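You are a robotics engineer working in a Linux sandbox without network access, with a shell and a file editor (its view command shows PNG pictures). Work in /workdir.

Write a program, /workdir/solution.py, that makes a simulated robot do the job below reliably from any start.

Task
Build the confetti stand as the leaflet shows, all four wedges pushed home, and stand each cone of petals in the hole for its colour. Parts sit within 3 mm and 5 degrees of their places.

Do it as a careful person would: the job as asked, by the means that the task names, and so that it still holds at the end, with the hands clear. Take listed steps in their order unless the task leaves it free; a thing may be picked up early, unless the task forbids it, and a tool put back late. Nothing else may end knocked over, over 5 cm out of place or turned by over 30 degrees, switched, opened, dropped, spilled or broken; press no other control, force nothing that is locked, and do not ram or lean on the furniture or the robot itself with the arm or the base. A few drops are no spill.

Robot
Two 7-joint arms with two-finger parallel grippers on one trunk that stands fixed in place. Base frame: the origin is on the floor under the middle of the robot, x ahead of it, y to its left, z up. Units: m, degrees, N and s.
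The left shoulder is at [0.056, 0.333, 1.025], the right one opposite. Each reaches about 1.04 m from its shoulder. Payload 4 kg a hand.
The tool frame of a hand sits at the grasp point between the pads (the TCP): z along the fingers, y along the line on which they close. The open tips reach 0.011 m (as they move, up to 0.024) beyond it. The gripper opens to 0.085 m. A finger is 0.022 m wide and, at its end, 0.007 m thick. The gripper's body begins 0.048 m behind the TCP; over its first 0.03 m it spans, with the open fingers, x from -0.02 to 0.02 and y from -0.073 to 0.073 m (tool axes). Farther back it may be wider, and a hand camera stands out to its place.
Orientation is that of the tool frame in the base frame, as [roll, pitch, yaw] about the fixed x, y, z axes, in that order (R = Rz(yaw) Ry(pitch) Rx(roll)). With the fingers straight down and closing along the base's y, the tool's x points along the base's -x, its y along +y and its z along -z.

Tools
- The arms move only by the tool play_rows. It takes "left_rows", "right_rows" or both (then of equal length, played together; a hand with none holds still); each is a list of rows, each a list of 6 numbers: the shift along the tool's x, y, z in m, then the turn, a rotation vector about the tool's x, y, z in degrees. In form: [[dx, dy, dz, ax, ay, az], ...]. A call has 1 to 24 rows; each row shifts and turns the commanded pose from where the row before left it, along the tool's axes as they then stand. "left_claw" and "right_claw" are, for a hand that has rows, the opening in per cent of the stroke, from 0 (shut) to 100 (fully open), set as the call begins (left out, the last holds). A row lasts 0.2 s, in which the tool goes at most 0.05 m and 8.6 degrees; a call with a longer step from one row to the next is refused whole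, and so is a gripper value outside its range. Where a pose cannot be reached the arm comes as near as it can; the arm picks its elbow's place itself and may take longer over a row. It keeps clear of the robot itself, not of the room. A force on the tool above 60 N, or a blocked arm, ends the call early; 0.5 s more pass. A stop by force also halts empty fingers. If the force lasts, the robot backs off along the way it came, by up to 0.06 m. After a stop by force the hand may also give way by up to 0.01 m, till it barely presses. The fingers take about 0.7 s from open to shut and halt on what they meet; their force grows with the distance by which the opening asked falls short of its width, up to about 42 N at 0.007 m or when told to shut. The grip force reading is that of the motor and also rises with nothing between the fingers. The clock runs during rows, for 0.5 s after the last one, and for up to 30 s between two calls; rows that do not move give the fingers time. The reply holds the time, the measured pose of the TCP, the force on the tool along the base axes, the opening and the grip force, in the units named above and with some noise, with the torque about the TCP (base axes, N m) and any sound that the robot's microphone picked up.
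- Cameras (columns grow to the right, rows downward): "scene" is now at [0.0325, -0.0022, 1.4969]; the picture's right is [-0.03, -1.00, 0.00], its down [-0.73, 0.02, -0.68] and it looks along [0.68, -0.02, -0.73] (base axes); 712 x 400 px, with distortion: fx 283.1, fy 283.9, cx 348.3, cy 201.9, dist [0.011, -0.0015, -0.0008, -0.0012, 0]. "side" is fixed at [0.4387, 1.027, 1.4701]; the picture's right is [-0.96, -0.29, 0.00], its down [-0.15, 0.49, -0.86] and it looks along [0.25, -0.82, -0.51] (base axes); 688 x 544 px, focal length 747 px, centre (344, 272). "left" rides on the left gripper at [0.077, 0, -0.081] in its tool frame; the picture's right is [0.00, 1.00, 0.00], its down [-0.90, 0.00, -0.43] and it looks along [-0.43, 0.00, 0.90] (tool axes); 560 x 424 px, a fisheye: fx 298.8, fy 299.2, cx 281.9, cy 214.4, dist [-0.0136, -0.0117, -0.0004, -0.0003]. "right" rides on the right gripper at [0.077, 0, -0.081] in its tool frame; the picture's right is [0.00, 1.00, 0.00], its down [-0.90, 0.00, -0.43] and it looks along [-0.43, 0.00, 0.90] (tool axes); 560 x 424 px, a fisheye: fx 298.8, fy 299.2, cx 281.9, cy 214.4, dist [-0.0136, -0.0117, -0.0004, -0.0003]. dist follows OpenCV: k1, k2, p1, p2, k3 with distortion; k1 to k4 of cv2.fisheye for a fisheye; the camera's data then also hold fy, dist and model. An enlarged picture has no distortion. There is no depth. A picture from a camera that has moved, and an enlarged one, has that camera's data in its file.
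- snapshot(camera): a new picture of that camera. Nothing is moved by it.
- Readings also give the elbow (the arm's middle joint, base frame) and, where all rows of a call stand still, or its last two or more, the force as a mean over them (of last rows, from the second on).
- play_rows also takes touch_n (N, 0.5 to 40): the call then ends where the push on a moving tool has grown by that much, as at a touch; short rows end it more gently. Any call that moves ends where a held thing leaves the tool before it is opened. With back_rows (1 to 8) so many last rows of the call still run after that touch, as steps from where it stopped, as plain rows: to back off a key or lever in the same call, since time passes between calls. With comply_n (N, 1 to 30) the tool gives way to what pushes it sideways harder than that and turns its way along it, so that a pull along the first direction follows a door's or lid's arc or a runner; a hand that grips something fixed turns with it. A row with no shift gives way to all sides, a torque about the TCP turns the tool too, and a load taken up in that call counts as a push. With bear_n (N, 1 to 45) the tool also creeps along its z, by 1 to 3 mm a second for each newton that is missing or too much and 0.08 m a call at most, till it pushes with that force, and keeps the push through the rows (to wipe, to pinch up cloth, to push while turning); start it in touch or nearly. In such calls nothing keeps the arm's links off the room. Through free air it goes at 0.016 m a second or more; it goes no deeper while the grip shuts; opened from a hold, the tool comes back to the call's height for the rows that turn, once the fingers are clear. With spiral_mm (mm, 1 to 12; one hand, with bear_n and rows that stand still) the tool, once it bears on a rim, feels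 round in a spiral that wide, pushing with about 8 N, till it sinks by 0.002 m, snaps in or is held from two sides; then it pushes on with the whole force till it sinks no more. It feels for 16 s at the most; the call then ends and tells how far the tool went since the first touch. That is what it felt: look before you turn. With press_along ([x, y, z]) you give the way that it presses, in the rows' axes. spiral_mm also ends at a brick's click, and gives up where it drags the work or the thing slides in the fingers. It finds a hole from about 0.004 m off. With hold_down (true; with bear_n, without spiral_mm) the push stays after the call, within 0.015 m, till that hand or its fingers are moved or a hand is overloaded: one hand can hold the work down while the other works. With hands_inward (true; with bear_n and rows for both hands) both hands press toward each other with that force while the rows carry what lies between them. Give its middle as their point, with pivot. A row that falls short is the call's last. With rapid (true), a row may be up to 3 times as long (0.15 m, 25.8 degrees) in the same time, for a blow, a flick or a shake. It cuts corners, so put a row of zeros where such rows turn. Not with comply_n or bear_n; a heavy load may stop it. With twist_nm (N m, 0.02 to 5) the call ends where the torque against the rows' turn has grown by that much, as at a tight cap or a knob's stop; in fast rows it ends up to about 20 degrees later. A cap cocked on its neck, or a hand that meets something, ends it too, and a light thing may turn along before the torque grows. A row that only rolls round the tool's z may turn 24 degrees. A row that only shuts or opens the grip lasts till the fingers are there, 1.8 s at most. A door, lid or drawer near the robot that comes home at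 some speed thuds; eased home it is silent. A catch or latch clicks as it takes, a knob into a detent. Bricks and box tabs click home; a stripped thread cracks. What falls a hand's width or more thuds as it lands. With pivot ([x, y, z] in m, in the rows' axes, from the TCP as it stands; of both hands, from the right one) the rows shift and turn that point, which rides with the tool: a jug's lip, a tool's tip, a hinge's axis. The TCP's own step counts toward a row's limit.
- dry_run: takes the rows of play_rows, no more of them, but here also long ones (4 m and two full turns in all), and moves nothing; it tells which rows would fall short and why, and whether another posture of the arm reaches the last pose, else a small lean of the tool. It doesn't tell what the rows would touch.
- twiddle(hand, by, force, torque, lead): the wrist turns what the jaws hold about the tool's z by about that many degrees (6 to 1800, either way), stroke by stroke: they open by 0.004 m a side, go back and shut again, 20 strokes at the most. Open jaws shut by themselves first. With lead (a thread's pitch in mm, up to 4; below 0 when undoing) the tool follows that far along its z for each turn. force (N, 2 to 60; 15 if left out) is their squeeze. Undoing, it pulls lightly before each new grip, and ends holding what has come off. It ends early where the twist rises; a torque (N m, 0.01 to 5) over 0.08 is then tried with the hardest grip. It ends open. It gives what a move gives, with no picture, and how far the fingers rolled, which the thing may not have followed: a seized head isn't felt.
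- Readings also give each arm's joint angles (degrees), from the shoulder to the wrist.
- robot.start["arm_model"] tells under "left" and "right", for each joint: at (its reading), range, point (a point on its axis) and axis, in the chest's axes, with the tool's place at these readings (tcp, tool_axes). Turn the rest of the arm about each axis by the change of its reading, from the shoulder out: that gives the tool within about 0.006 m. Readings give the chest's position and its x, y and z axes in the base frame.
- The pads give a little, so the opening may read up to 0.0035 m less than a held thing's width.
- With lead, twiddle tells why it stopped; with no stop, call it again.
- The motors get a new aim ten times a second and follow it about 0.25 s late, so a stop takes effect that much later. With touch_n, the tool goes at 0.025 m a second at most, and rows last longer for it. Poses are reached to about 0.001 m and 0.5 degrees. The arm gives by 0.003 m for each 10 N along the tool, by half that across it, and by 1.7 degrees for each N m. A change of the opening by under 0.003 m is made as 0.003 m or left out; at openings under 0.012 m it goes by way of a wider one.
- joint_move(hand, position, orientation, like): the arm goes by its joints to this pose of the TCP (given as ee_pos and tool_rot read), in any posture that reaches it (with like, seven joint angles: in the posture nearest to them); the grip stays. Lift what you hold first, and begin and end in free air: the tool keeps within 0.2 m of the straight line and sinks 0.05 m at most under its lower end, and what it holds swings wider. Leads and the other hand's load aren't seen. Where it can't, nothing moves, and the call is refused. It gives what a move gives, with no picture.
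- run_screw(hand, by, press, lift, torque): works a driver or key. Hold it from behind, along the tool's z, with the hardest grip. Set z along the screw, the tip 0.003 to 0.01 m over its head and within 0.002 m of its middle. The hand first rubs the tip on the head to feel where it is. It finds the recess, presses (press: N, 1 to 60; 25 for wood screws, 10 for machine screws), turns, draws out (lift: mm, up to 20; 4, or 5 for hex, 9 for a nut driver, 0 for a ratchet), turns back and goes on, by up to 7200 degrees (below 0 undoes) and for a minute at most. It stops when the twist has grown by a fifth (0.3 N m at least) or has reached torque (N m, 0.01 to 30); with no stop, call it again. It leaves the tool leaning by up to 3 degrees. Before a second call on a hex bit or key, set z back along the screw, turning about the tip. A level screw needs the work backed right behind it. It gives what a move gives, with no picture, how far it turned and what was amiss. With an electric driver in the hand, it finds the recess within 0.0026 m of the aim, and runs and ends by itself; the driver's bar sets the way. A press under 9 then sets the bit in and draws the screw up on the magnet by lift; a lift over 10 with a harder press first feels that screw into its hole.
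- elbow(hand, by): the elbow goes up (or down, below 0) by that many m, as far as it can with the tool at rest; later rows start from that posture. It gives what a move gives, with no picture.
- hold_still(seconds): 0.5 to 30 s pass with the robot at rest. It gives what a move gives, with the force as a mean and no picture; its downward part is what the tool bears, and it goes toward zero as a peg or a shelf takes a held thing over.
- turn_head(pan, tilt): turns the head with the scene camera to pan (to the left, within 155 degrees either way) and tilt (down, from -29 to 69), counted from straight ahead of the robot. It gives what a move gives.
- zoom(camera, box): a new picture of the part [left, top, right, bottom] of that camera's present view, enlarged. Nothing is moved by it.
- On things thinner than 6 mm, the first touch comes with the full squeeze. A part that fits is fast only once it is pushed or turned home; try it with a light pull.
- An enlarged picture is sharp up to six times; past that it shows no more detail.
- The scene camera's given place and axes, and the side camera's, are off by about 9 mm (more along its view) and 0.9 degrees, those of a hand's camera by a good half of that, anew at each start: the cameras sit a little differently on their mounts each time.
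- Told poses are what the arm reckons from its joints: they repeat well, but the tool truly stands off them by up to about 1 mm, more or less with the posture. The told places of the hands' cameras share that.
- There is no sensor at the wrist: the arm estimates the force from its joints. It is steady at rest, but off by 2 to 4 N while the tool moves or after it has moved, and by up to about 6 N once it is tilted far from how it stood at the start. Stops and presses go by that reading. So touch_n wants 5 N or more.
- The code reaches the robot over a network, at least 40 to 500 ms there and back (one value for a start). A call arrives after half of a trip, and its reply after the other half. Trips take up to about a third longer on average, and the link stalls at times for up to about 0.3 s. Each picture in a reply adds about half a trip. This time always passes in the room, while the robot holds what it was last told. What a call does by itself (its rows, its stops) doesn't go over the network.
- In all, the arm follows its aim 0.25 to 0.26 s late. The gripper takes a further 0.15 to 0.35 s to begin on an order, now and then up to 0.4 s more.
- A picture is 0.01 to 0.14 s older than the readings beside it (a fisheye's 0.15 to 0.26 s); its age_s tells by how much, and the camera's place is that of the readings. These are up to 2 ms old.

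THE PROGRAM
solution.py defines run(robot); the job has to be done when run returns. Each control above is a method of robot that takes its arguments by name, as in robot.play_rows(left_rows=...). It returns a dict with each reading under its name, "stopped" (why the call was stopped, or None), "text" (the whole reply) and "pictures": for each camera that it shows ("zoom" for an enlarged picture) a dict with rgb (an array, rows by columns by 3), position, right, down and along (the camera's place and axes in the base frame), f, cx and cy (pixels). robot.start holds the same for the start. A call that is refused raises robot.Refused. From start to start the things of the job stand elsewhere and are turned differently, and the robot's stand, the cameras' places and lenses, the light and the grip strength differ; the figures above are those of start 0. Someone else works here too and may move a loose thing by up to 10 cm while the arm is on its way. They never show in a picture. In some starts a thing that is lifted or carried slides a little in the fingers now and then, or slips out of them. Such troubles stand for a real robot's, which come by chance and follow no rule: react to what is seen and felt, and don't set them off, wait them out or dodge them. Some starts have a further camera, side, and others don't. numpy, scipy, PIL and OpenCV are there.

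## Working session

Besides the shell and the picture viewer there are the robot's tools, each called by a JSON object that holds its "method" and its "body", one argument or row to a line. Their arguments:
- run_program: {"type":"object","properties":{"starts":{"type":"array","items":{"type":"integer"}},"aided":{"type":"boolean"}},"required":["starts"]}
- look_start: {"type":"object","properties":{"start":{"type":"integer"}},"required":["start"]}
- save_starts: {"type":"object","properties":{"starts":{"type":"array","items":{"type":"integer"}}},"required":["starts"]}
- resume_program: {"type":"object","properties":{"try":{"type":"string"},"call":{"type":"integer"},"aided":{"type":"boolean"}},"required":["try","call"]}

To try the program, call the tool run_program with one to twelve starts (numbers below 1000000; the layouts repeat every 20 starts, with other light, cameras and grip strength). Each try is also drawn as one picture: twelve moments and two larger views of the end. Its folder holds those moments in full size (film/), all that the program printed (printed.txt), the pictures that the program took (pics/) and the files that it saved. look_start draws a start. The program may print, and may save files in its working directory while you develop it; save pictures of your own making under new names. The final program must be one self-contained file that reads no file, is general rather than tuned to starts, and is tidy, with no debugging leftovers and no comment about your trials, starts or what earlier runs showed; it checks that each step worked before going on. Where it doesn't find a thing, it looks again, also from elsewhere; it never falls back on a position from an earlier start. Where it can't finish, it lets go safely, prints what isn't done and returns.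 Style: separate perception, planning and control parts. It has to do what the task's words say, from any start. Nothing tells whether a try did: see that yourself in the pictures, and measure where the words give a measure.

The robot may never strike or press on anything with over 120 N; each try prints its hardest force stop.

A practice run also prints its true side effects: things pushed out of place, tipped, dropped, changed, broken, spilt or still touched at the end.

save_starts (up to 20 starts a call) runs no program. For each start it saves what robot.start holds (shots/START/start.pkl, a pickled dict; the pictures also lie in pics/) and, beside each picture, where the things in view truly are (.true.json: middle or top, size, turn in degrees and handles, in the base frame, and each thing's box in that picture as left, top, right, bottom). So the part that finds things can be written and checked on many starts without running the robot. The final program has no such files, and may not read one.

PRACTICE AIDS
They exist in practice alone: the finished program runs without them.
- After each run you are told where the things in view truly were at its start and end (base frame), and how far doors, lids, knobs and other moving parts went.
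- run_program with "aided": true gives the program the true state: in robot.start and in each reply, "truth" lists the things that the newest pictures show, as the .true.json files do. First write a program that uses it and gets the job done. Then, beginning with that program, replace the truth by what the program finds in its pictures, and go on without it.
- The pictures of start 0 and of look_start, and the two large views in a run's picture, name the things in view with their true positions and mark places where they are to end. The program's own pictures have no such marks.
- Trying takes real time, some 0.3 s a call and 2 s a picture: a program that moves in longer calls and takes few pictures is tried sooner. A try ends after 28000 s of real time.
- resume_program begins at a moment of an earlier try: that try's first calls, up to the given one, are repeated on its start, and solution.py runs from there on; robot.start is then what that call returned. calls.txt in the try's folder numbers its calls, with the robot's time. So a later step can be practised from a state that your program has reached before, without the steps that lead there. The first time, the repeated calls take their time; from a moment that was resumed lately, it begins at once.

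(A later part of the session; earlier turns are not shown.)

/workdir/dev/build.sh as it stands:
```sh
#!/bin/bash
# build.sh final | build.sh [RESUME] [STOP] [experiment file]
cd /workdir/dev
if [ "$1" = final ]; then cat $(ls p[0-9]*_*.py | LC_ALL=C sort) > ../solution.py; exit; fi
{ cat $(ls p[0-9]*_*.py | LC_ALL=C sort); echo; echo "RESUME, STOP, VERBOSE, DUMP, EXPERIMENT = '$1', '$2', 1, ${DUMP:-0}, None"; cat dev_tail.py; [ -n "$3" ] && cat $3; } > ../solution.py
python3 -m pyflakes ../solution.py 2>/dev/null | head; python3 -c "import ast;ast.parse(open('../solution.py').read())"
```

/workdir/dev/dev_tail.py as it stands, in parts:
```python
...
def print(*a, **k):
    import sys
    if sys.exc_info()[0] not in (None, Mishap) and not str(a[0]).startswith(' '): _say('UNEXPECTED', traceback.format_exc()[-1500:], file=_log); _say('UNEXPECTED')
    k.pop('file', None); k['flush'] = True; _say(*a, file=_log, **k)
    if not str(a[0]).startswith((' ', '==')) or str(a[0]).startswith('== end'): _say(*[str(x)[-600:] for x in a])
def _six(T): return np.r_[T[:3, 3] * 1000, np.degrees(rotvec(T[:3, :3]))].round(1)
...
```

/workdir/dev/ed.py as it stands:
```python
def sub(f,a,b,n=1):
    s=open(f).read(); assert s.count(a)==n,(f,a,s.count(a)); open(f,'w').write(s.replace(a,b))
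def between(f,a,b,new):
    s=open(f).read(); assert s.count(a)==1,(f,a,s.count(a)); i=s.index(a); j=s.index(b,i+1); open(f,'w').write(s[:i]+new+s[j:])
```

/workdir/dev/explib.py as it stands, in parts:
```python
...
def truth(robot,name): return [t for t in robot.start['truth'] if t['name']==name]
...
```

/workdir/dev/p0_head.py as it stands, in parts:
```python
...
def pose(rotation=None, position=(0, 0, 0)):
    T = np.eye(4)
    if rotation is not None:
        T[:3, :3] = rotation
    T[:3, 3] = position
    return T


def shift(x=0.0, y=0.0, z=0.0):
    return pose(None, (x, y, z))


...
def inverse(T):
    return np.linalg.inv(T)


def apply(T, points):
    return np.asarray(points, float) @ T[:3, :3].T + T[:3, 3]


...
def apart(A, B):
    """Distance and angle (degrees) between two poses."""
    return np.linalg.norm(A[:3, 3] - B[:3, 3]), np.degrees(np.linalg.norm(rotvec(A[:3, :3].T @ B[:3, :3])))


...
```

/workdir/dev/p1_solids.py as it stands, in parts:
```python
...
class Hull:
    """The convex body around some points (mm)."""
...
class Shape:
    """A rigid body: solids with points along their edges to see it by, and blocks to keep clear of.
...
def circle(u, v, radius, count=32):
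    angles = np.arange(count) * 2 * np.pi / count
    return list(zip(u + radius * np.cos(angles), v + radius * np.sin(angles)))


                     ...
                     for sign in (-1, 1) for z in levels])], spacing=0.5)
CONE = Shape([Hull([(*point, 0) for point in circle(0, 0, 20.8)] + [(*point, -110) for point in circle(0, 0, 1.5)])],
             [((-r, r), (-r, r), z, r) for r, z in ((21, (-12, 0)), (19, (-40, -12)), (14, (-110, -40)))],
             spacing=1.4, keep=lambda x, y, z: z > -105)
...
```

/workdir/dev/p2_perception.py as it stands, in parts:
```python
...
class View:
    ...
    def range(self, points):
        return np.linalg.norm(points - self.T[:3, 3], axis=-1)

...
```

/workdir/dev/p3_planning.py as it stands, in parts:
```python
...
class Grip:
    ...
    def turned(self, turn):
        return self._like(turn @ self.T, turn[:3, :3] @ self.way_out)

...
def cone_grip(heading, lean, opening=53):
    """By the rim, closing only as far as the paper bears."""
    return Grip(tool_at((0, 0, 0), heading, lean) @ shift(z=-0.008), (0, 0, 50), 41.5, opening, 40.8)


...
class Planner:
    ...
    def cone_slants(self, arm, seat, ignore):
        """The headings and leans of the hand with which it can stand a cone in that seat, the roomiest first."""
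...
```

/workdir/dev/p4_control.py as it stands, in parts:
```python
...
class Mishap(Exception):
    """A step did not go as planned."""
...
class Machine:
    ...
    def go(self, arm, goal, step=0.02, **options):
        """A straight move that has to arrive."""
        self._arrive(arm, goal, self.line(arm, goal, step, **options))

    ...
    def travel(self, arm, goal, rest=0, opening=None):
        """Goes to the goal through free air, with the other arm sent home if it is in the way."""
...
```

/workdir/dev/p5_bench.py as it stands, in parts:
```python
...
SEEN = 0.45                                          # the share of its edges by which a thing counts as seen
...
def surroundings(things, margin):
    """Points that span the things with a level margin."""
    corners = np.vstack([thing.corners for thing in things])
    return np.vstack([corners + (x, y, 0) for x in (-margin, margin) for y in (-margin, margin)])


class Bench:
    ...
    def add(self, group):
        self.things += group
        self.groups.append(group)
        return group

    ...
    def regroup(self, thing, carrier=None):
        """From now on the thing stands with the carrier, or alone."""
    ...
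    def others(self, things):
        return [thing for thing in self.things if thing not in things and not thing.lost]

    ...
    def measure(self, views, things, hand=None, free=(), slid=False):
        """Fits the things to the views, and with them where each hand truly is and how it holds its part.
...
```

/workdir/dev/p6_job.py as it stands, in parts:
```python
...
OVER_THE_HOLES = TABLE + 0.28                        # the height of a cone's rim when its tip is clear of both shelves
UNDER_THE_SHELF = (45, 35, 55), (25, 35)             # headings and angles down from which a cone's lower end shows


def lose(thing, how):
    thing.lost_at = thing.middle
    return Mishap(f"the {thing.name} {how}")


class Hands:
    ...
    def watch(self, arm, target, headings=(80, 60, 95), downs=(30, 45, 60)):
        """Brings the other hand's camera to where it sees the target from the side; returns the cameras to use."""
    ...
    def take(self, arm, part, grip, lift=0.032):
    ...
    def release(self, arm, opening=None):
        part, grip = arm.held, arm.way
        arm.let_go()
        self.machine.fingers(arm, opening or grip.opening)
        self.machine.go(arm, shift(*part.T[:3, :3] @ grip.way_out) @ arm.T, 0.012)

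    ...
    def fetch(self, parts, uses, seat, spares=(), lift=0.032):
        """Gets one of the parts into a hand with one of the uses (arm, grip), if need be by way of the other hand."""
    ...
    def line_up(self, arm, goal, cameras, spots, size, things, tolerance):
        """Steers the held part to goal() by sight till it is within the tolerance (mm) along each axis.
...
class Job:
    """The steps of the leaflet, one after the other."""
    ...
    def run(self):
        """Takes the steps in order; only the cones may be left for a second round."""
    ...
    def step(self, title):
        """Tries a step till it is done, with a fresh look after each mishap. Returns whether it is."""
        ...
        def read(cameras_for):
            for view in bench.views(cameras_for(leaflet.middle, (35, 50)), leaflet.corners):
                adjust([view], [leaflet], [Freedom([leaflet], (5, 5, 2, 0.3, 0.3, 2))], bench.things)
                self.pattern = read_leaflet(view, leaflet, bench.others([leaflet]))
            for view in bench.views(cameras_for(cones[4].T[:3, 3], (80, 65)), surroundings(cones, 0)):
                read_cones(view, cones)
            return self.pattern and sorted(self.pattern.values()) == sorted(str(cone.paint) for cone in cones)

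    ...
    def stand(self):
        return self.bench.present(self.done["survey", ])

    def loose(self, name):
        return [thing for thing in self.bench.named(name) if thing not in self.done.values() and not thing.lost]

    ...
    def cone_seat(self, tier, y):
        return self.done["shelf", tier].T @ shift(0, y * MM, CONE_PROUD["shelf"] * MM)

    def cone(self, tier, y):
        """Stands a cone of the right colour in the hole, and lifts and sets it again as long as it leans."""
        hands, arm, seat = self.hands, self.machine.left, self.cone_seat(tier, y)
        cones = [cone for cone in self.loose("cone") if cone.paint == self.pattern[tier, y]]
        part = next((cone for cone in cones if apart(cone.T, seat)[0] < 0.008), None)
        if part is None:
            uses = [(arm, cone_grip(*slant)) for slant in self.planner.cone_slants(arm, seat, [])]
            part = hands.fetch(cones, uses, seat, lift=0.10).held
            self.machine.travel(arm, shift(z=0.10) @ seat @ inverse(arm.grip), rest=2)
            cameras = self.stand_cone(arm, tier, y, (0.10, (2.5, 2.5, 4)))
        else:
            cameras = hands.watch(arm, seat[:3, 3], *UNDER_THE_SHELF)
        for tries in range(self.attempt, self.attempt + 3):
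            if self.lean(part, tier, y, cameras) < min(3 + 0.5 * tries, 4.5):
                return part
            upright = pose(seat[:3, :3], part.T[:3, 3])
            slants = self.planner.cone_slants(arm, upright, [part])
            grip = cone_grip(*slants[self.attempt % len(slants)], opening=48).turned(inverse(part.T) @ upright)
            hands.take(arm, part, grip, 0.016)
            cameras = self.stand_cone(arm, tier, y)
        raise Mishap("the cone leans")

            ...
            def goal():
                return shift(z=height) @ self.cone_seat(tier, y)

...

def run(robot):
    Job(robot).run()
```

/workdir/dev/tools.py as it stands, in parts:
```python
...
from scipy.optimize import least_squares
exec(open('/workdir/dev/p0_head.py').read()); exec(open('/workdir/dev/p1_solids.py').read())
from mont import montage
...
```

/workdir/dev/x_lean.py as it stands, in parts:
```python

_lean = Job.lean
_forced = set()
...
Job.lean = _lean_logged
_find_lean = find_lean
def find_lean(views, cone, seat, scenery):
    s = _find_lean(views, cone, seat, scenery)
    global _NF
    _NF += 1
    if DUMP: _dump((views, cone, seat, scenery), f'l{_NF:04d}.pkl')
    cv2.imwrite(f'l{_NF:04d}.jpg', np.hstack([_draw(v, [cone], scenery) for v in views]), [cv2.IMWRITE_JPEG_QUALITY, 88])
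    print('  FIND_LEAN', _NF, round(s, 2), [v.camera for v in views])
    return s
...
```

```bash
cd /workdir/dev; cat > t37.py <<'E'
import sys,re,glob,numpy as np
np.set_printoptions(suppress=True,precision=2,linewidth=170)
rows=[]
for f in sorted(glob.glob(f'/workdir/runs/{sys.argv[1]}_start*/log.txt')):
    cams=None; last=None; n=0
    for l in open(f):
        if l.startswith('  FIND_LEAN'): cams=l.count("'")//2
        if l.startswith('  misplacement cone'):
            last=np.array(re.findall(r'-?\d+\.?\d*',l.split('] [')[1]),float); n+=1
        if l.startswith('  LEAN'):
            v=np.array(re.findall(r'-?\d+\.?\d*',l.split('[')[1].split(']')[0]),float)
            if last is not None and n: rows.append((cams,n,float(l.split()[4]),v,last,f[-20:-8],l.split()[2:4],l.split('true')[1].strip()))
            n=0
for c in (2,3):
    r=[x for x in rows if x[0]==c]
    if r: print(c,'n',len(r),'looks',np.mean([x[1] for x in r]).round(1),'lean pct',np.percentile([x[2] for x in r],[50,80,90,100]),'mean after',np.mean([x[3] for x in r],0),'sd',np.std([x[3] for x in r],0),'mean before',np.mean([x[4] for x in r],0))
for x in rows:
    if x[2]>2.4: print(*x)
E
python3 t37.py 034; grep -n -B25 -A12 "slipped" ../runs/034_start53/log.txt | sed 's/  */ /g' | cut -c1-200 | head -120
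```

```text
2 n 39 looks 2.1 lean pct [1.1  1.9  3.24 6.3 ] mean after [-0.06  0.06  0.02 -0.28  0.76 -0.  ] sd [0.62 0.39 0.44 0.54 1.6  0.03] mean before [ 0.15  0.07  0.03 -0.1   0.12 -0.12]
3 n 62 looks 3.3 lean pct [1.   1.5  2.09 5.  ] mean after [-0.08  0.01  0.08 -0.22  0.27  0.  ] sd [0.38 0.35 0.39 0.72 0.97 0.02] mean before [ 0.23  0.13  0.46 -0.23  0.13  4.24]
3 3 2.6 [ 0.8 -0.   0.4  0.4  2.3  0. ] [ 1.1 -0.8  1.5 -0.   0.6  0.3] /034_start45 ['upper', '48'] None
2 2 5.1 [ 1.2 -0.1  0.1 -0.9  4.6 -0. ] [ 0.7 -0.2 -0.2 -0.3 -0.1 -0.5] /034_start45 ['lower', '0'] None
3 3 5.0 [ 1.1  0.6 -0.3 -2.7  3.6  0. ] [  2.6   1.6  -1.2  -1.5   2.7 107.9] /034_start53 ['upper', '0'] None
3 3 3.1 [ 0.5  0.2  0.1 -1.3  2.1 -0. ] [ 1.1  0.7  0.7 -0.6  0.7  0.3] /034_start53 ['upper', '-48'] (2, [-0.1, -0.5, -1.5])
2 2 3.4 [ 0.7 -0.5 -0.1  0.5  2.6  0. ] [ 0.2  0.3  0.2  0.1  0.  -0.2] /034_start53 ['upper', '-48'] (2, [-0.1, 0.5, -1.5])
3 3 2.5 [ 0.4  0.6 -0.  -2.1  1.2 -0. ] [ 0.5  0.5  0.5 -0.4  0.1  0.5] /034_start53 ['lower', '96'] None
2 2 3.8 [ 1.   0.5 -0.5 -0.5  3.8 -0. ] [ 0.1  0.1  0.8 -0.3 -0.2 -0.6] /034_start53 ['lower', '-96'] (2, [-1.0, 0.2, -2.2])
2 4 3.0 [ 0.8 -0.3 -0.1 -0.2  2.9  0. ] [ 0.2 -0.4 -0.1 -0.4 -0.5  0.1] /034_start53 ['lower', '0'] None
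2 2 6.3 [ 2.  -0.7  0.5  1.1  5.9 -0.1] [ 0.6  0.1  0.3 -0.3  0.3  0.3] /034_start59 ['upper', '48'] None
3 5 2.5 [ 0.8 -0.2 -0.2 -0.   2.4 -0.1] [-0.3  0.  -0.6 -0.5 -0.   0. ] /034_start59 ['lower', '96'] None
2 2 3.2 [ 0.8  0.6  0.8 -0.8  3.2 -0. ] [ 0.  -0.1 -0.6 -0.3  0.   0.1] /034_start59 ['lower', '-96'] (2, [-1.0, -0.8, -0.9])
503- #590 t=941 play_ l n=1 {'left_claw': 55.3} p=[820.8 3.1 938.8] F=[-2.7 -0.2 2.5] M=[ 0.1 -0.13 0.22] gap=47.1/0.0 q=[ 16 56 1 50 148 -42 -126] 
504- #591 t=942 play_ l n=6 p=[822.1 3.1 988.1] F=[-1.3 -1.4 1.3] M=[ 0.07 -0.04 0.17] gap=47.1/0.1 q=[ 17 54 4 45 148 -49 -129] 
505- MEASURE #594 ['s', 'l', 'r'] base:0.99/112[-0.5 -0.7 0.1 0. -0. 0.3] side:0.81/227[-0.9 -0.1 0.5 0.4 -0.1 0.5] side:0.85/95[ 0.1 -0.9 0.1 0.2 -0. 0.1] shelf:0.76/467[-0.2 -0.6 0.1 0.1 0.1 0.1] sh
506- FIND_LEAN 6 0.87 ['scene', 'left', 'right']
507- LEAN cone upper 0 0.4 [-0.2 -0.2 -0.6 -0. 0. -0. ] true None
508- CONE_SLANTS left cone [(-60, 40), (-60, 50)] (0s)
509- #595 t=949 play_ r n=12 p=[ 539.8 -459.4 1069.9] F=[1.8 1.4 0.6] M=[-0.13 0.28 -0.07] gap=24.0/0.0 q=[-37 17 -26 86 5 64 12] 
510- #596 t=951 joint r n=0 p=[ 540.2 -460.1 1070.5] F=[0.4 0.1 0.8] M=[-0.01 0.16 -0.16] gap=24.0/0.0 q=[-17 16 2 86 -6 65 20] 
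511- #597 t=953 play_ l n=5 {'left_claw': 56.5} p=[822.9 3.6 977.2] F=[-1.4 0.1 1.7] M=[-0.17 -0.06 0.02] gap=47.1/0.1 q=[ 14 59 2 37 147 -57 -126] 
512- MEASURE #599 ['s', 'l'] base:0.60/35[-0.2 -0.3 0.1 0. -0. 0.1] side:0.84/194[-0.3 -0.9 0.1 -0.4 -0. -0.2] side:0.93/195[-0.3 -0.6 0.1 -0.2 -0. 0.1] shelf:0.81/264 shelf:0.60/382[-0.4 -0.1 0.2 0.1
513- #600 t=956 play_ l n=3 p=[822.6 4.1 956.3] F=[-0.5 -0.2 2.5] M=[0.06 0.16 0.18] gap=47.1/0.2 q=[ 14 59 0 39 148 -55 -125] 
514- #601 t=958 play_ l n=9 {'touch_n': 10} p=[823.9 4.2 926. ] F=[-1.1 -1.6 2.7] M=[ 0.1 -0.07 0.12] gap=47.1/0.1 q=[ 14 61 0 41 147 -52 -123] 
515- #602 t=959 play_ l n=1 {'left_claw': 48.0} p=[823.7 4.1 926.2] F=[-2.4 -2.4 2.7] M=[ 0.01 -0.19 0.15] gap=41.7/0.2 q=[ 14 61 0 41 147 -52 -123] 
516- #603 t=960 play_ l n=1 p=[823.8 4.2 926.2] F=[-2.3 -2.4 2.7] M=[ 0.02 -0.19 0.15] gap=41.7/0.7 q=[ 14 61 0 41 147 -52 -123] 
517- #604 t=961 play_ l n=1 p=[823.8 4.2 926.2] F=[-2.2 -2.3 2.6] M=[ 0.01 -0.2 0.15] gap=41.7/0.4 q=[ 14 61 0 41 147 -52 -123] 
518- #605 t=962 play_ l n=1 p=[823.8 4.2 926.2] F=[-2.2 -2.2 2.6] M=[ 0.03 -0.19 0.15] gap=41.7/0.3 q=[ 14 61 0 41 147 -52 -123] 
519- #606 t=963 play_ l n=4 p=[824. 3.7 942.6] F=[-1.4 -1.8 0.1] M=[ 0.1 -0.06 0.11] gap=41.1/0.0 q=[ 14 60 1 39 148 -54 -125] 
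520- #607 t=965 play_ l n=4 p=[823.9 5. 938.8] F=[-1.3 -1.6 3.7] M=[0.28 0.18 0.16] gap=41.7/0.6 q=[ 14 60 1 40 147 -53 -124] 
521- MEASURE #609 ['s', 'l'] cone:0.79/151[ 1.2 -0.9 -10.6 -0.2 -2.4 0. ] shelf:0.77/255[ 0.6 -0.9 -0.1 -0.1 0.1 -0.1] offl[-0.4 -1.5 0.9] offr[0. 0. 0.]
522- misplacement cone [ 5.5 0.71 11.62] [ 0.7 0.5 -10.7 0.1 -2.5 -0.1]
523- #610 t=968 play_ l n=6 p=[824. 5.4 949.3] F=[-1.3 -2. 0.3] M=[ 0.09 -0.11 0.15] gap=41.1/0.0 q=[ 14 62 2 34 147 -59 -127] 
524- MEASURE #612 ['s', 'l'] cone:0.38/188[ 0. 0.4 -0.4 0.2 0. -0. ] shelf:0.73/244 offl[-0.4 -1.4 0.3] offr[0. 0. 0.]
525- #613 t=970 play_ l n=1 p=[824. 5.4 949.4] F=[-1.3 -2. 0.2] M=[ 0.08 -0.11 0.15] gap=41.1/0.0 q=[ 14 62 2 34 147 -59 -127] 
526- #614 t=971 play_ l n=1 p=[824. 5.4 949.4] F=[-1.3 -2. 0.3] M=[ 0.09 -0.1 0.15] gap=41.1/0.0 q=[ 14 62 2 34 147 -59 -127] 
527- #615 t=972 play_ l n=1 p=[824. 5.4 949.4] F=[-1.3 -2. 0.2] M=[ 0.08 -0.1 0.15] gap=41.1/0.1 q=[ 14 62 2 34 147 -59 -127] 
528:cone 3 from the left on the upper shelf: the cone slipped out of the fingers
529- #616 t=974 play_ l n=6 p=[805.2 37. 997.3] F=[-2. -2.5 0.3] M=[-0.03 -0.14 0.12] gap=41.1/0.2 q=[ 11 55 0 40 149 -61 -126] 
530- #617 t=977 play_ l n=14 p=[ 539.3 461.9 1068.6] F=[-1. -1.8 1. ] M=[ 0.08 -0.2 0.01] gap=41.1/0.0 q=[ 3 16 29 86 165 -66 -151] 
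531- #618 t=988 joint l n=0 p=[ 540.3 460.3 1069.7] F=[-2.3 -0.9 1.6] M=[ 0. -0.14 -0.28] gap=41.1/0.1 q=[-18 16 0 86 -5 65 20] 
532- REFIND carrier True (2s)
533- REFIND base True (5s)
534- REFIND rack True (3s)
535- REFIND holder True (2s)
536- REFIND tray True (3s)
537- REFIND leaflet True (3s)
538- #626 t=1003 play_ l n=16 p=[ 714.2 1. 1090.4] F=[-0.7 0.2 0.2] M=[-0.08 -0.03 -0.12] gap=41.1/0.0 q=[ 32 49 0 27 12 84 -31] 
539- FALLEN 7 cone 0.63 [828.2 1.6 921.5 -0.1 -1.8 12. ] ['scene', 'left'] (0s)
540- FALLEN 8 cone 0.69 [828.8 1.4 917.5 -2.9 0.5 111.5] ['scene', 'left'] (23s)
--
544- RECOVERED cone[828.2 1.9 919. -1. 2.9 111.6] moved 3
545- #631 t=1028 play_ r n=15 p=[674.9 -56.5 982.2] F=[ 1.2 -0.3 1.3] M=[-0.26 0.44 -0.36] gap=24.0/0.0 q=[ 2 37 -31 115 -17 -36 -10] 
546- MEASURE #634 ['s', 'l', 'r'] base:1.00/79 side:0.85/232[-0.3 0.4 0.4 0.2 -0. 0. ] side:0.92/74 shelf:0.77/544 shelf:0.68/533 wedge:0.78/50[ 0.3 0.4 0.1 -0. 0. 0. ] wedge:0.47/173 wedge:0.97/116 s
547- FIND_LEAN 9 0.85 ['scene', 'left', 'right']
548- LEAN cone upper 0 5.0 [ 1.1 0.6 -0.3 -2.7 3.6 0. ] true None
549- CONE_SLANTS left cone [(-55, 40), (-60, 50)] (0s)
550- #635 t=1034 play_ r n=12 p=[ 540.1 -459.7 1071.2] F=[1. 0. 1.4] M=[-0.1 0.24 -0.07] gap=24.0/0.0 q=[-37 18 -26 85 5 65 11] 
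551- #636 t=1036 joint r n=0 p=[ 540.2 -460.2 1070. ] F=[ 0.5 -1.3 0. ] M=[ 0.18 0.05 -0.08] gap=24.0/0.0 q=[-17 16 2 86 -6 65 20] 
552- #637 t=1039 play_ l n=13 {'left_claw': 56.5} p=[825.1 7.6 976.9] F=[ 0. -1.1 2.8] M=[0.2 0.14 0.05] gap=48.3/0.1 q=[ -3 61 -43 50 2 39 47] 
553- MEASURE #639 ['s', 'l'] base:0.98/52 side:0.85/194[-0.1 -0.4 0.1 -0.2 0. -0.1] side:0.94/195 shelf:0.78/271 shelf:0.63/412 wedge:0.57/156 wedge:0.87/104 wedge:0.65/165[-0. 0.5 0.1 0. 0. 0.1] wedg
554- #640 t=1042 play_ l n=3 p=[825.6 6. 955.8] F=[-1.5 -1. 1.8] M=[ 0.1 -0.03 0.15] gap=48.3/0.1 q=[ -4 63 -43 51 2 36 48] 
555- #641 t=1045 play_ l n=9 {'touch_n': 10} p=[823.7 6. 925.7] F=[-1.1 -2.1 2. ] M=[ 0.33 -0.01 0.22] gap=48.3/0.0 q=[ -4 64 -43 54 3 33 49] 
556- #642 t=1046 play_ l n=1 {'left_claw': 48.0} p=[823.5 5.9 925.8] F=[-1.8 -1.9 2.3] M=[ 0.26 -0.03 0.27] gap=41.7/0.3 q=[ -4 64 -43 54 3 33 49] 
557- #643 t=1047 play_ l n=1 p=[823.6 6. 925.8] F=[-1.8 -2. 2.3] M=[ 0.26 -0.03 0.28] gap=41.7/0.5 q=[ -4 64 -43 54 3 33 49] 
558- #644 t=1048 play_ l n=1 p=[823.6 6. 925.8] F=[-1.8 -2. 2.3] M=[ 0.26 -0.03 0.28] gap=41.7/0.5 q=[ -4 64 -43 54 3 33 49] 
559- #645 t=1049 play_ l n=1 p=[823.6 6. 925.8] F=[-1.8 -2. 2.3] M=[ 0.27 -0.03 0.28] gap=41.7/0.5 q=[ -4 64 -43 54 3 33 49] 
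560- #646 t=1050 play_ l n=4 p=[823.3 5.9 941.4] F=[-2.1 -1.7 -0.7] M=[-0.22 -0.13 0.07] gap=41.7/1.0 q=[ -4 63 -42 53 3 34 48] 
561- #647 t=1052 play_ l n=6 p=[821.7 5.5 938.3] F=[-1. -1.5 0.9] M=[-0.21 -0.12 -0.02] gap=39.9/2.5 q=[ -3 61 -41 57 4 29 48] 
562- MEASURE #649 ['s', 'l'] cone:0.66/132[-2.1 6.6 -5.6 4.1 1.5 0.2] shelf:0.78/283[0.3 8.8 0. 0. 0. 0.2] offl[ 0. 0.2 -0.5] offr[0. 0. 0.]
563- misplacement cone [6.15 5.83 7.6 ] [-3.6 -2.4 -5.6 4.2 1.3 0.1]
564- #650 t=1055 play_ l n=7 p=[825.4 9.2 943.1] F=[-2.2 -2.1 1.9] M=[0.16 0. 0.17] gap=42.0/0.0 q=[ -6 63 -46 59 3 26 52] 
565- MEASURE #652 ['s', 'l'] cone:0.40/159[-0.3 -6.6 0.2 0. 0. 0. ] shelf:0.75/250[-0.3 -7.7 0. 0. 0. -0.1] offl[ 0. -6.3 -0.3] offr[0. 0. 0.]
566- #653 t=1057 play_ l n=1 p=[825.4 9.2 943.1] F=[-2.3 -2.2 1.9] M=[ 0.17 -0.01 0.17] gap=42.0/0.1 q=[ -6 63 -46 59 3 26 52] 
567- #654 t=1058 play_ l n=1 p=[825.4 9.2 943.2] F=[-2.2 -2.1 1.9] M=[0.16 0. 0.17] gap=42.0/0.0 q=[ -6 63 -46 59 3 26 52] 
568- #655 t=1059 play_ l n=1 p=[825.4 9.2 943.2] F=[-2.3 -2.2 1.9] M=[0.16 0. 0.17] gap=42.0/0.0 q=[ -6 63 -46 59 3 26 52] 
569:cone 3 from the left on the upper shelf: the cone slipped out of the fingers
570- #656 t=1061 play_ l n=6 p=[796.9 48.3 979.4] F=[ 0.7 -1.7 1.9] M=[0.07 0.3 0.02] gap=42.0/0.0 q=[-13 57 -48 67 2 26 53] 
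571- #657 t=1064 play_ l n=13 p=[ 540.7 468.3 1068.1] F=[0. 0.2 0.3] M=[-0.18 -0.05 -0.08] gap=42.0/0.0 q=[-33 17 -19 85 1 64 16] 
572- #658 t=1066 play_ l n=3 p=[ 540.2 465.6 1070.4] F=[ 0.1 1.4 -1.4] M=[-0.22 0. -0.05] gap=42.0/0.2 q=[-32 17 -19 85 2 65 15] 
573- REFIND carrier True (2s)
574- REFIND base True (8s)
575- REFIND rack True (4s)
576- REFIND holder True (2s)
577- REFIND tray True (3s)
578- REFIND leaflet True (2s)
579- #666 t=1080 play_ l n=16 p=[ 714.8 0.2 1087.5] F=[-1.2 -0.4 1.4] M=[ 0.04 0.11 -0.06] gap=42.0/0.1 q=[ 29 51 -13 26 23 85 -34] 
580- FALLEN 10 cone 0.57 [825.7 1. 920.1 0.2 -0.4 -4.9] ['scene', 'left'] (0s)
581- FALLEN 11 cone 0.67 [825.9 -0.1 919.6 -0.2 -1.5 150.8] ['scene', 'left'] (25s)
```

```bash
cd /workdir/dev; python3 - <<'E'
from ed import *
f='p6_job.py'
between(f,'    def cone(self, tier, y):','''def run(robot):''','''    def watch_hole(self, arm, tier, y):
        """Has the other hand look under the shelf, where a cone's lean shows best. Returns the cameras to use."""
        return self.hands.watch(arm, apply(self.cone_seat(tier, y), CONE.middle), (45, 35, 55), (25, 35, 45))

    def cone(self, tier, y):
        """Stands a cone of the right colour in the hole, and lifts and sets it again as long as it leans."""
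        hands, arm, seat = self.hands, self.machine.left, self.cone_seat(tier, y)
        cones = [cone for cone in self.loose("cone") if cone.paint == self.pattern[tier, y]]
        part = next((cone for cone in cones if apart(cone.T, seat)[0] < 0.008), None)
        if part is None:
            uses = [(arm, cone_grip(*slant)) for slant in self.planner.cone_slants(arm, seat, [])]
            part = hands.fetch(cones, uses, seat, lift=0.10).held
            self.machine.travel(arm, shift(z=0.10) @ seat @ inverse(arm.grip), rest=2)
        cameras = self.watch_hole(arm, tier, y)
        if arm.held is part:
            self.steer_cone(arm, lambda: shift(z=0.10) @ self.cone_seat(tier, y), cameras, (2.5, 2.5, 4))
            self.drop_cone(arm, tier, y, cameras)
        for tries in range(self.attempt, self.attempt + 3):
            if self.leans({(tier, y): part}, cameras)[0] < min(3 + 0.5 * tries, 4.5):
                return part
            upright = pose(seat[:3, :3], part.T[:3, 3])
            slants = self.planner.cone_slants(arm, upright, [part])
            grip = cone_grip(*slants[self.attempt % len(slants)], opening=48).turned(inverse(part.T) @ upright)
            hands.take(arm, part, grip, CONE_DROP)
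            cameras = self.watch_hole(arm, tier, y)
            self.drop_cone(arm, tier, y, cameras)
        raise Mishap("the cone leans")

    def steer_cone(self, arm, goal, cameras, tolerance):
        self.machine.go(arm, goal() @ inverse(arm.grip), 0.008, rest=2)
        self.hands.line_up(arm, goal, cameras, [CONE.middle], (0.04, 0.04, 0.075), self.stand(), tolerance)

    def drop_cone(self, arm, tier, y, cameras):
        """Lets the held cone slip into its hole from straight over it: a rim that is off the middle stays so."""
        def over_the_hole():
            return pose(arm.held.T[:3, :3], apply(self.cone_seat(tier, y), (0, 0, CONE_DROP)))

        self.steer_cone(arm, over_the_hole, cameras, (0.7, 0.7, 2.5))
        self.hands.release(arm, 0.047)

    def leans(self, cones, cameras):
        """How far each of the cones (by tier and y) leans in its hole. From now on they stand with the stand."""
        bench, found = self.bench, []
        for hole, cone in cones.items():
            cone.T = self.cone_seat(*hole)
            bench.regroup(cone, self.done["survey", ])
        views = bench.views(cameras, surroundings(cones.values(), 0.01))
        bench.measure(views, self.stand(), free=cones.values())
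        for hole, cone in cones.items():
            closer = bench.views(cameras, surroundings([cone], 0.005)) if len(cones) > 1 else views
            if find_lean(closer, cone, self.cone_seat(*hole), bench.others([cone])) < SEEN:
                self.done.pop(("cone", *hole), None)
                raise lose(cone, "does not stand in its hole")
            found.append(np.degrees(np.arccos(min(cone.T[2, 2], 1))))
        return found

    def row(self, tier):
        """Looks along a filled shelf from both sides, and sets again the cones that a neighbour has nudged."""
        for allowed in (4, 4.5):
            cones = {step[1:]: cone for step, cone in self.done.items() if step[:2] == ("cone", tier)}
            self.watch_hole(self.machine.right, tier, 0)
            leans = self.leans(cones, self.watch_hole(self.machine.left, tier, 0)) if cones else []
            if max(leans, default=0) < allowed:
                return self.done["shelf", tier]
            for hole in itertools.compress(cones, np.array(leans) >= allowed):
                del self.done["cone", *hole]
                self.done["cone", *hole] = self.cone(*hole)
        raise Mishap("a cone leans")


''')
sub(f,'''UNDER_THE_SHELF = (45, 35, 55), (25, 35)             # headings and angles down from which a cone's lower end shows
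''','''CONE_DROP = 0.012                                    # how far over its seat a cone is let go
''')
sub('p1_solids.py','''CONE = Shape([Hull([(*point, 0) for point in circle(0, 0, 20.8)] + [(*point, -110) for point in circle(0, 0, 1.5)])],''',
'''CONE = Shape([Hull([(*point, 0) for point in circle(0, 0, 20.9)] + [(*point, -110) for point in circle(0, 0, 1.7)])],''')
s=open('x_lean.py').read()
a=s.index('_lean = Job.lean'); b=s.index('_find_lean = find_lean')
s=s[:a]+'''_leans = Job.leans
_forced = set()
FORCE = 1
def _leans_logged(self, cones, cameras):
    r = self.machine.robot
    leans = _leans(self, cones, cameras)
    for k, ((tier, y), cone) in enumerate(cones.items()):
        true = None
        if r.truth:
            things = r.truth['things'] if isinstance(r.truth, dict) else r.truth
            true = next(((t['tilt'], (1000 * (np.array(t['centre']) - apply(self.cone_seat(tier, y), CONE.middle))).round(1).tolist()) for t in things if t['name'] == 'confetti cone' and np.linalg.norm(t['centre'] - cone.middle) < 0.015), None)
        print('  LEAN', r.title[:4], tier, y, round(float(leans[k]), 1), _six(inverse(self.cone_seat(tier, y)) @ cone.T), 'true', true)
        if FORCE and id(cone) not in _forced and r.title.startswith(('cone', 'checking')[y in (96, -48)]):
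            _forced.add(id(cone)); leans[k] = 10
    return leans
Job.leans = _leans_logged
_drop = Job.drop_cone
_rnd = np.random.default_rng(3)
_dropped = set()
def _drop_off(self, arm, tier, y, cameras):
    if FORCE and y in (96, 0, -48) and (tier, y) not in _dropped:
        _dropped.add((tier, y)); rel = self.hands.release; a = _rnd.uniform(0, 6.3)
        def off(arm, opening):
            self.machine.go(arm, shift(0.0025 * np.cos(a), 0.002 * np.sin(a), -0.007) @ arm.T, 0.003, rest=1); print('  OFFSET', np.cos(a), np.sin(a)); rel(arm, opening)
        self.hands.release = off
        try: return _drop(self, arm, tier, y, cameras)
        finally: del self.hands.release
    return _drop(self, arm, tier, y, cameras)
Job.drop_cone = _drop_off
'''+s[b:]
open('x_lean.py','w').write(s)
E
python3 --version; awk 'length>120' p[0-9]*_*.py; grep -n "free" p5_bench.py; DUMP=1 ./build.sh "" "" x_lean.py
```

```text
Python 3.13.15
65:        """Brings the camera of a free hand to where it sees the target. Returns a list with that camera, or without."""
225:    def measure(self, views, things, hand=None, free=(), slid=False):
244:            freedoms = [Freedom([thing], (2, 2, 2, 1, 1, 1)) for thing in free]
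247:                freedoms.append(Freedom(load, SLIDING_IN_HAND if slid else FIRM_IN_HAND, tool))
249:                freedoms.append(Freedom([tool, *load, *riding], ARM_ADRIFT, tool))
250:                freedoms[-1].moved = inverse(arm.told) @ tool.T
252:                freedoms.append(sliding(group, (4, 4, 0.1, 0, 0, 2 if len(group) > 1 else 5)))
253:                freedoms += [Freedom([thing], IN_PLACE) for thing in group[1:] if thing in things]
257:                adjust(views, things, freedoms, [], (10, 5, 2.5, 1.2), matches or [])
258:            support = adjust(views, things, freedoms, self.others([]), reaches)
```

```bash
cd /workdir/dev; python3 - <<'E'
from ed import *
sub('p6_job.py','''                del self.done["cone", *hole]
                self.done["cone", *hole] = self.cone(*hole)
''','''                step = ("cone", *hole)
                del self.done[step]
                self.done[step] = self.cone(*hole)
''')
E
DUMP=1 ./build.sh "" "" x_lean.py
```

```text
(no output)
```

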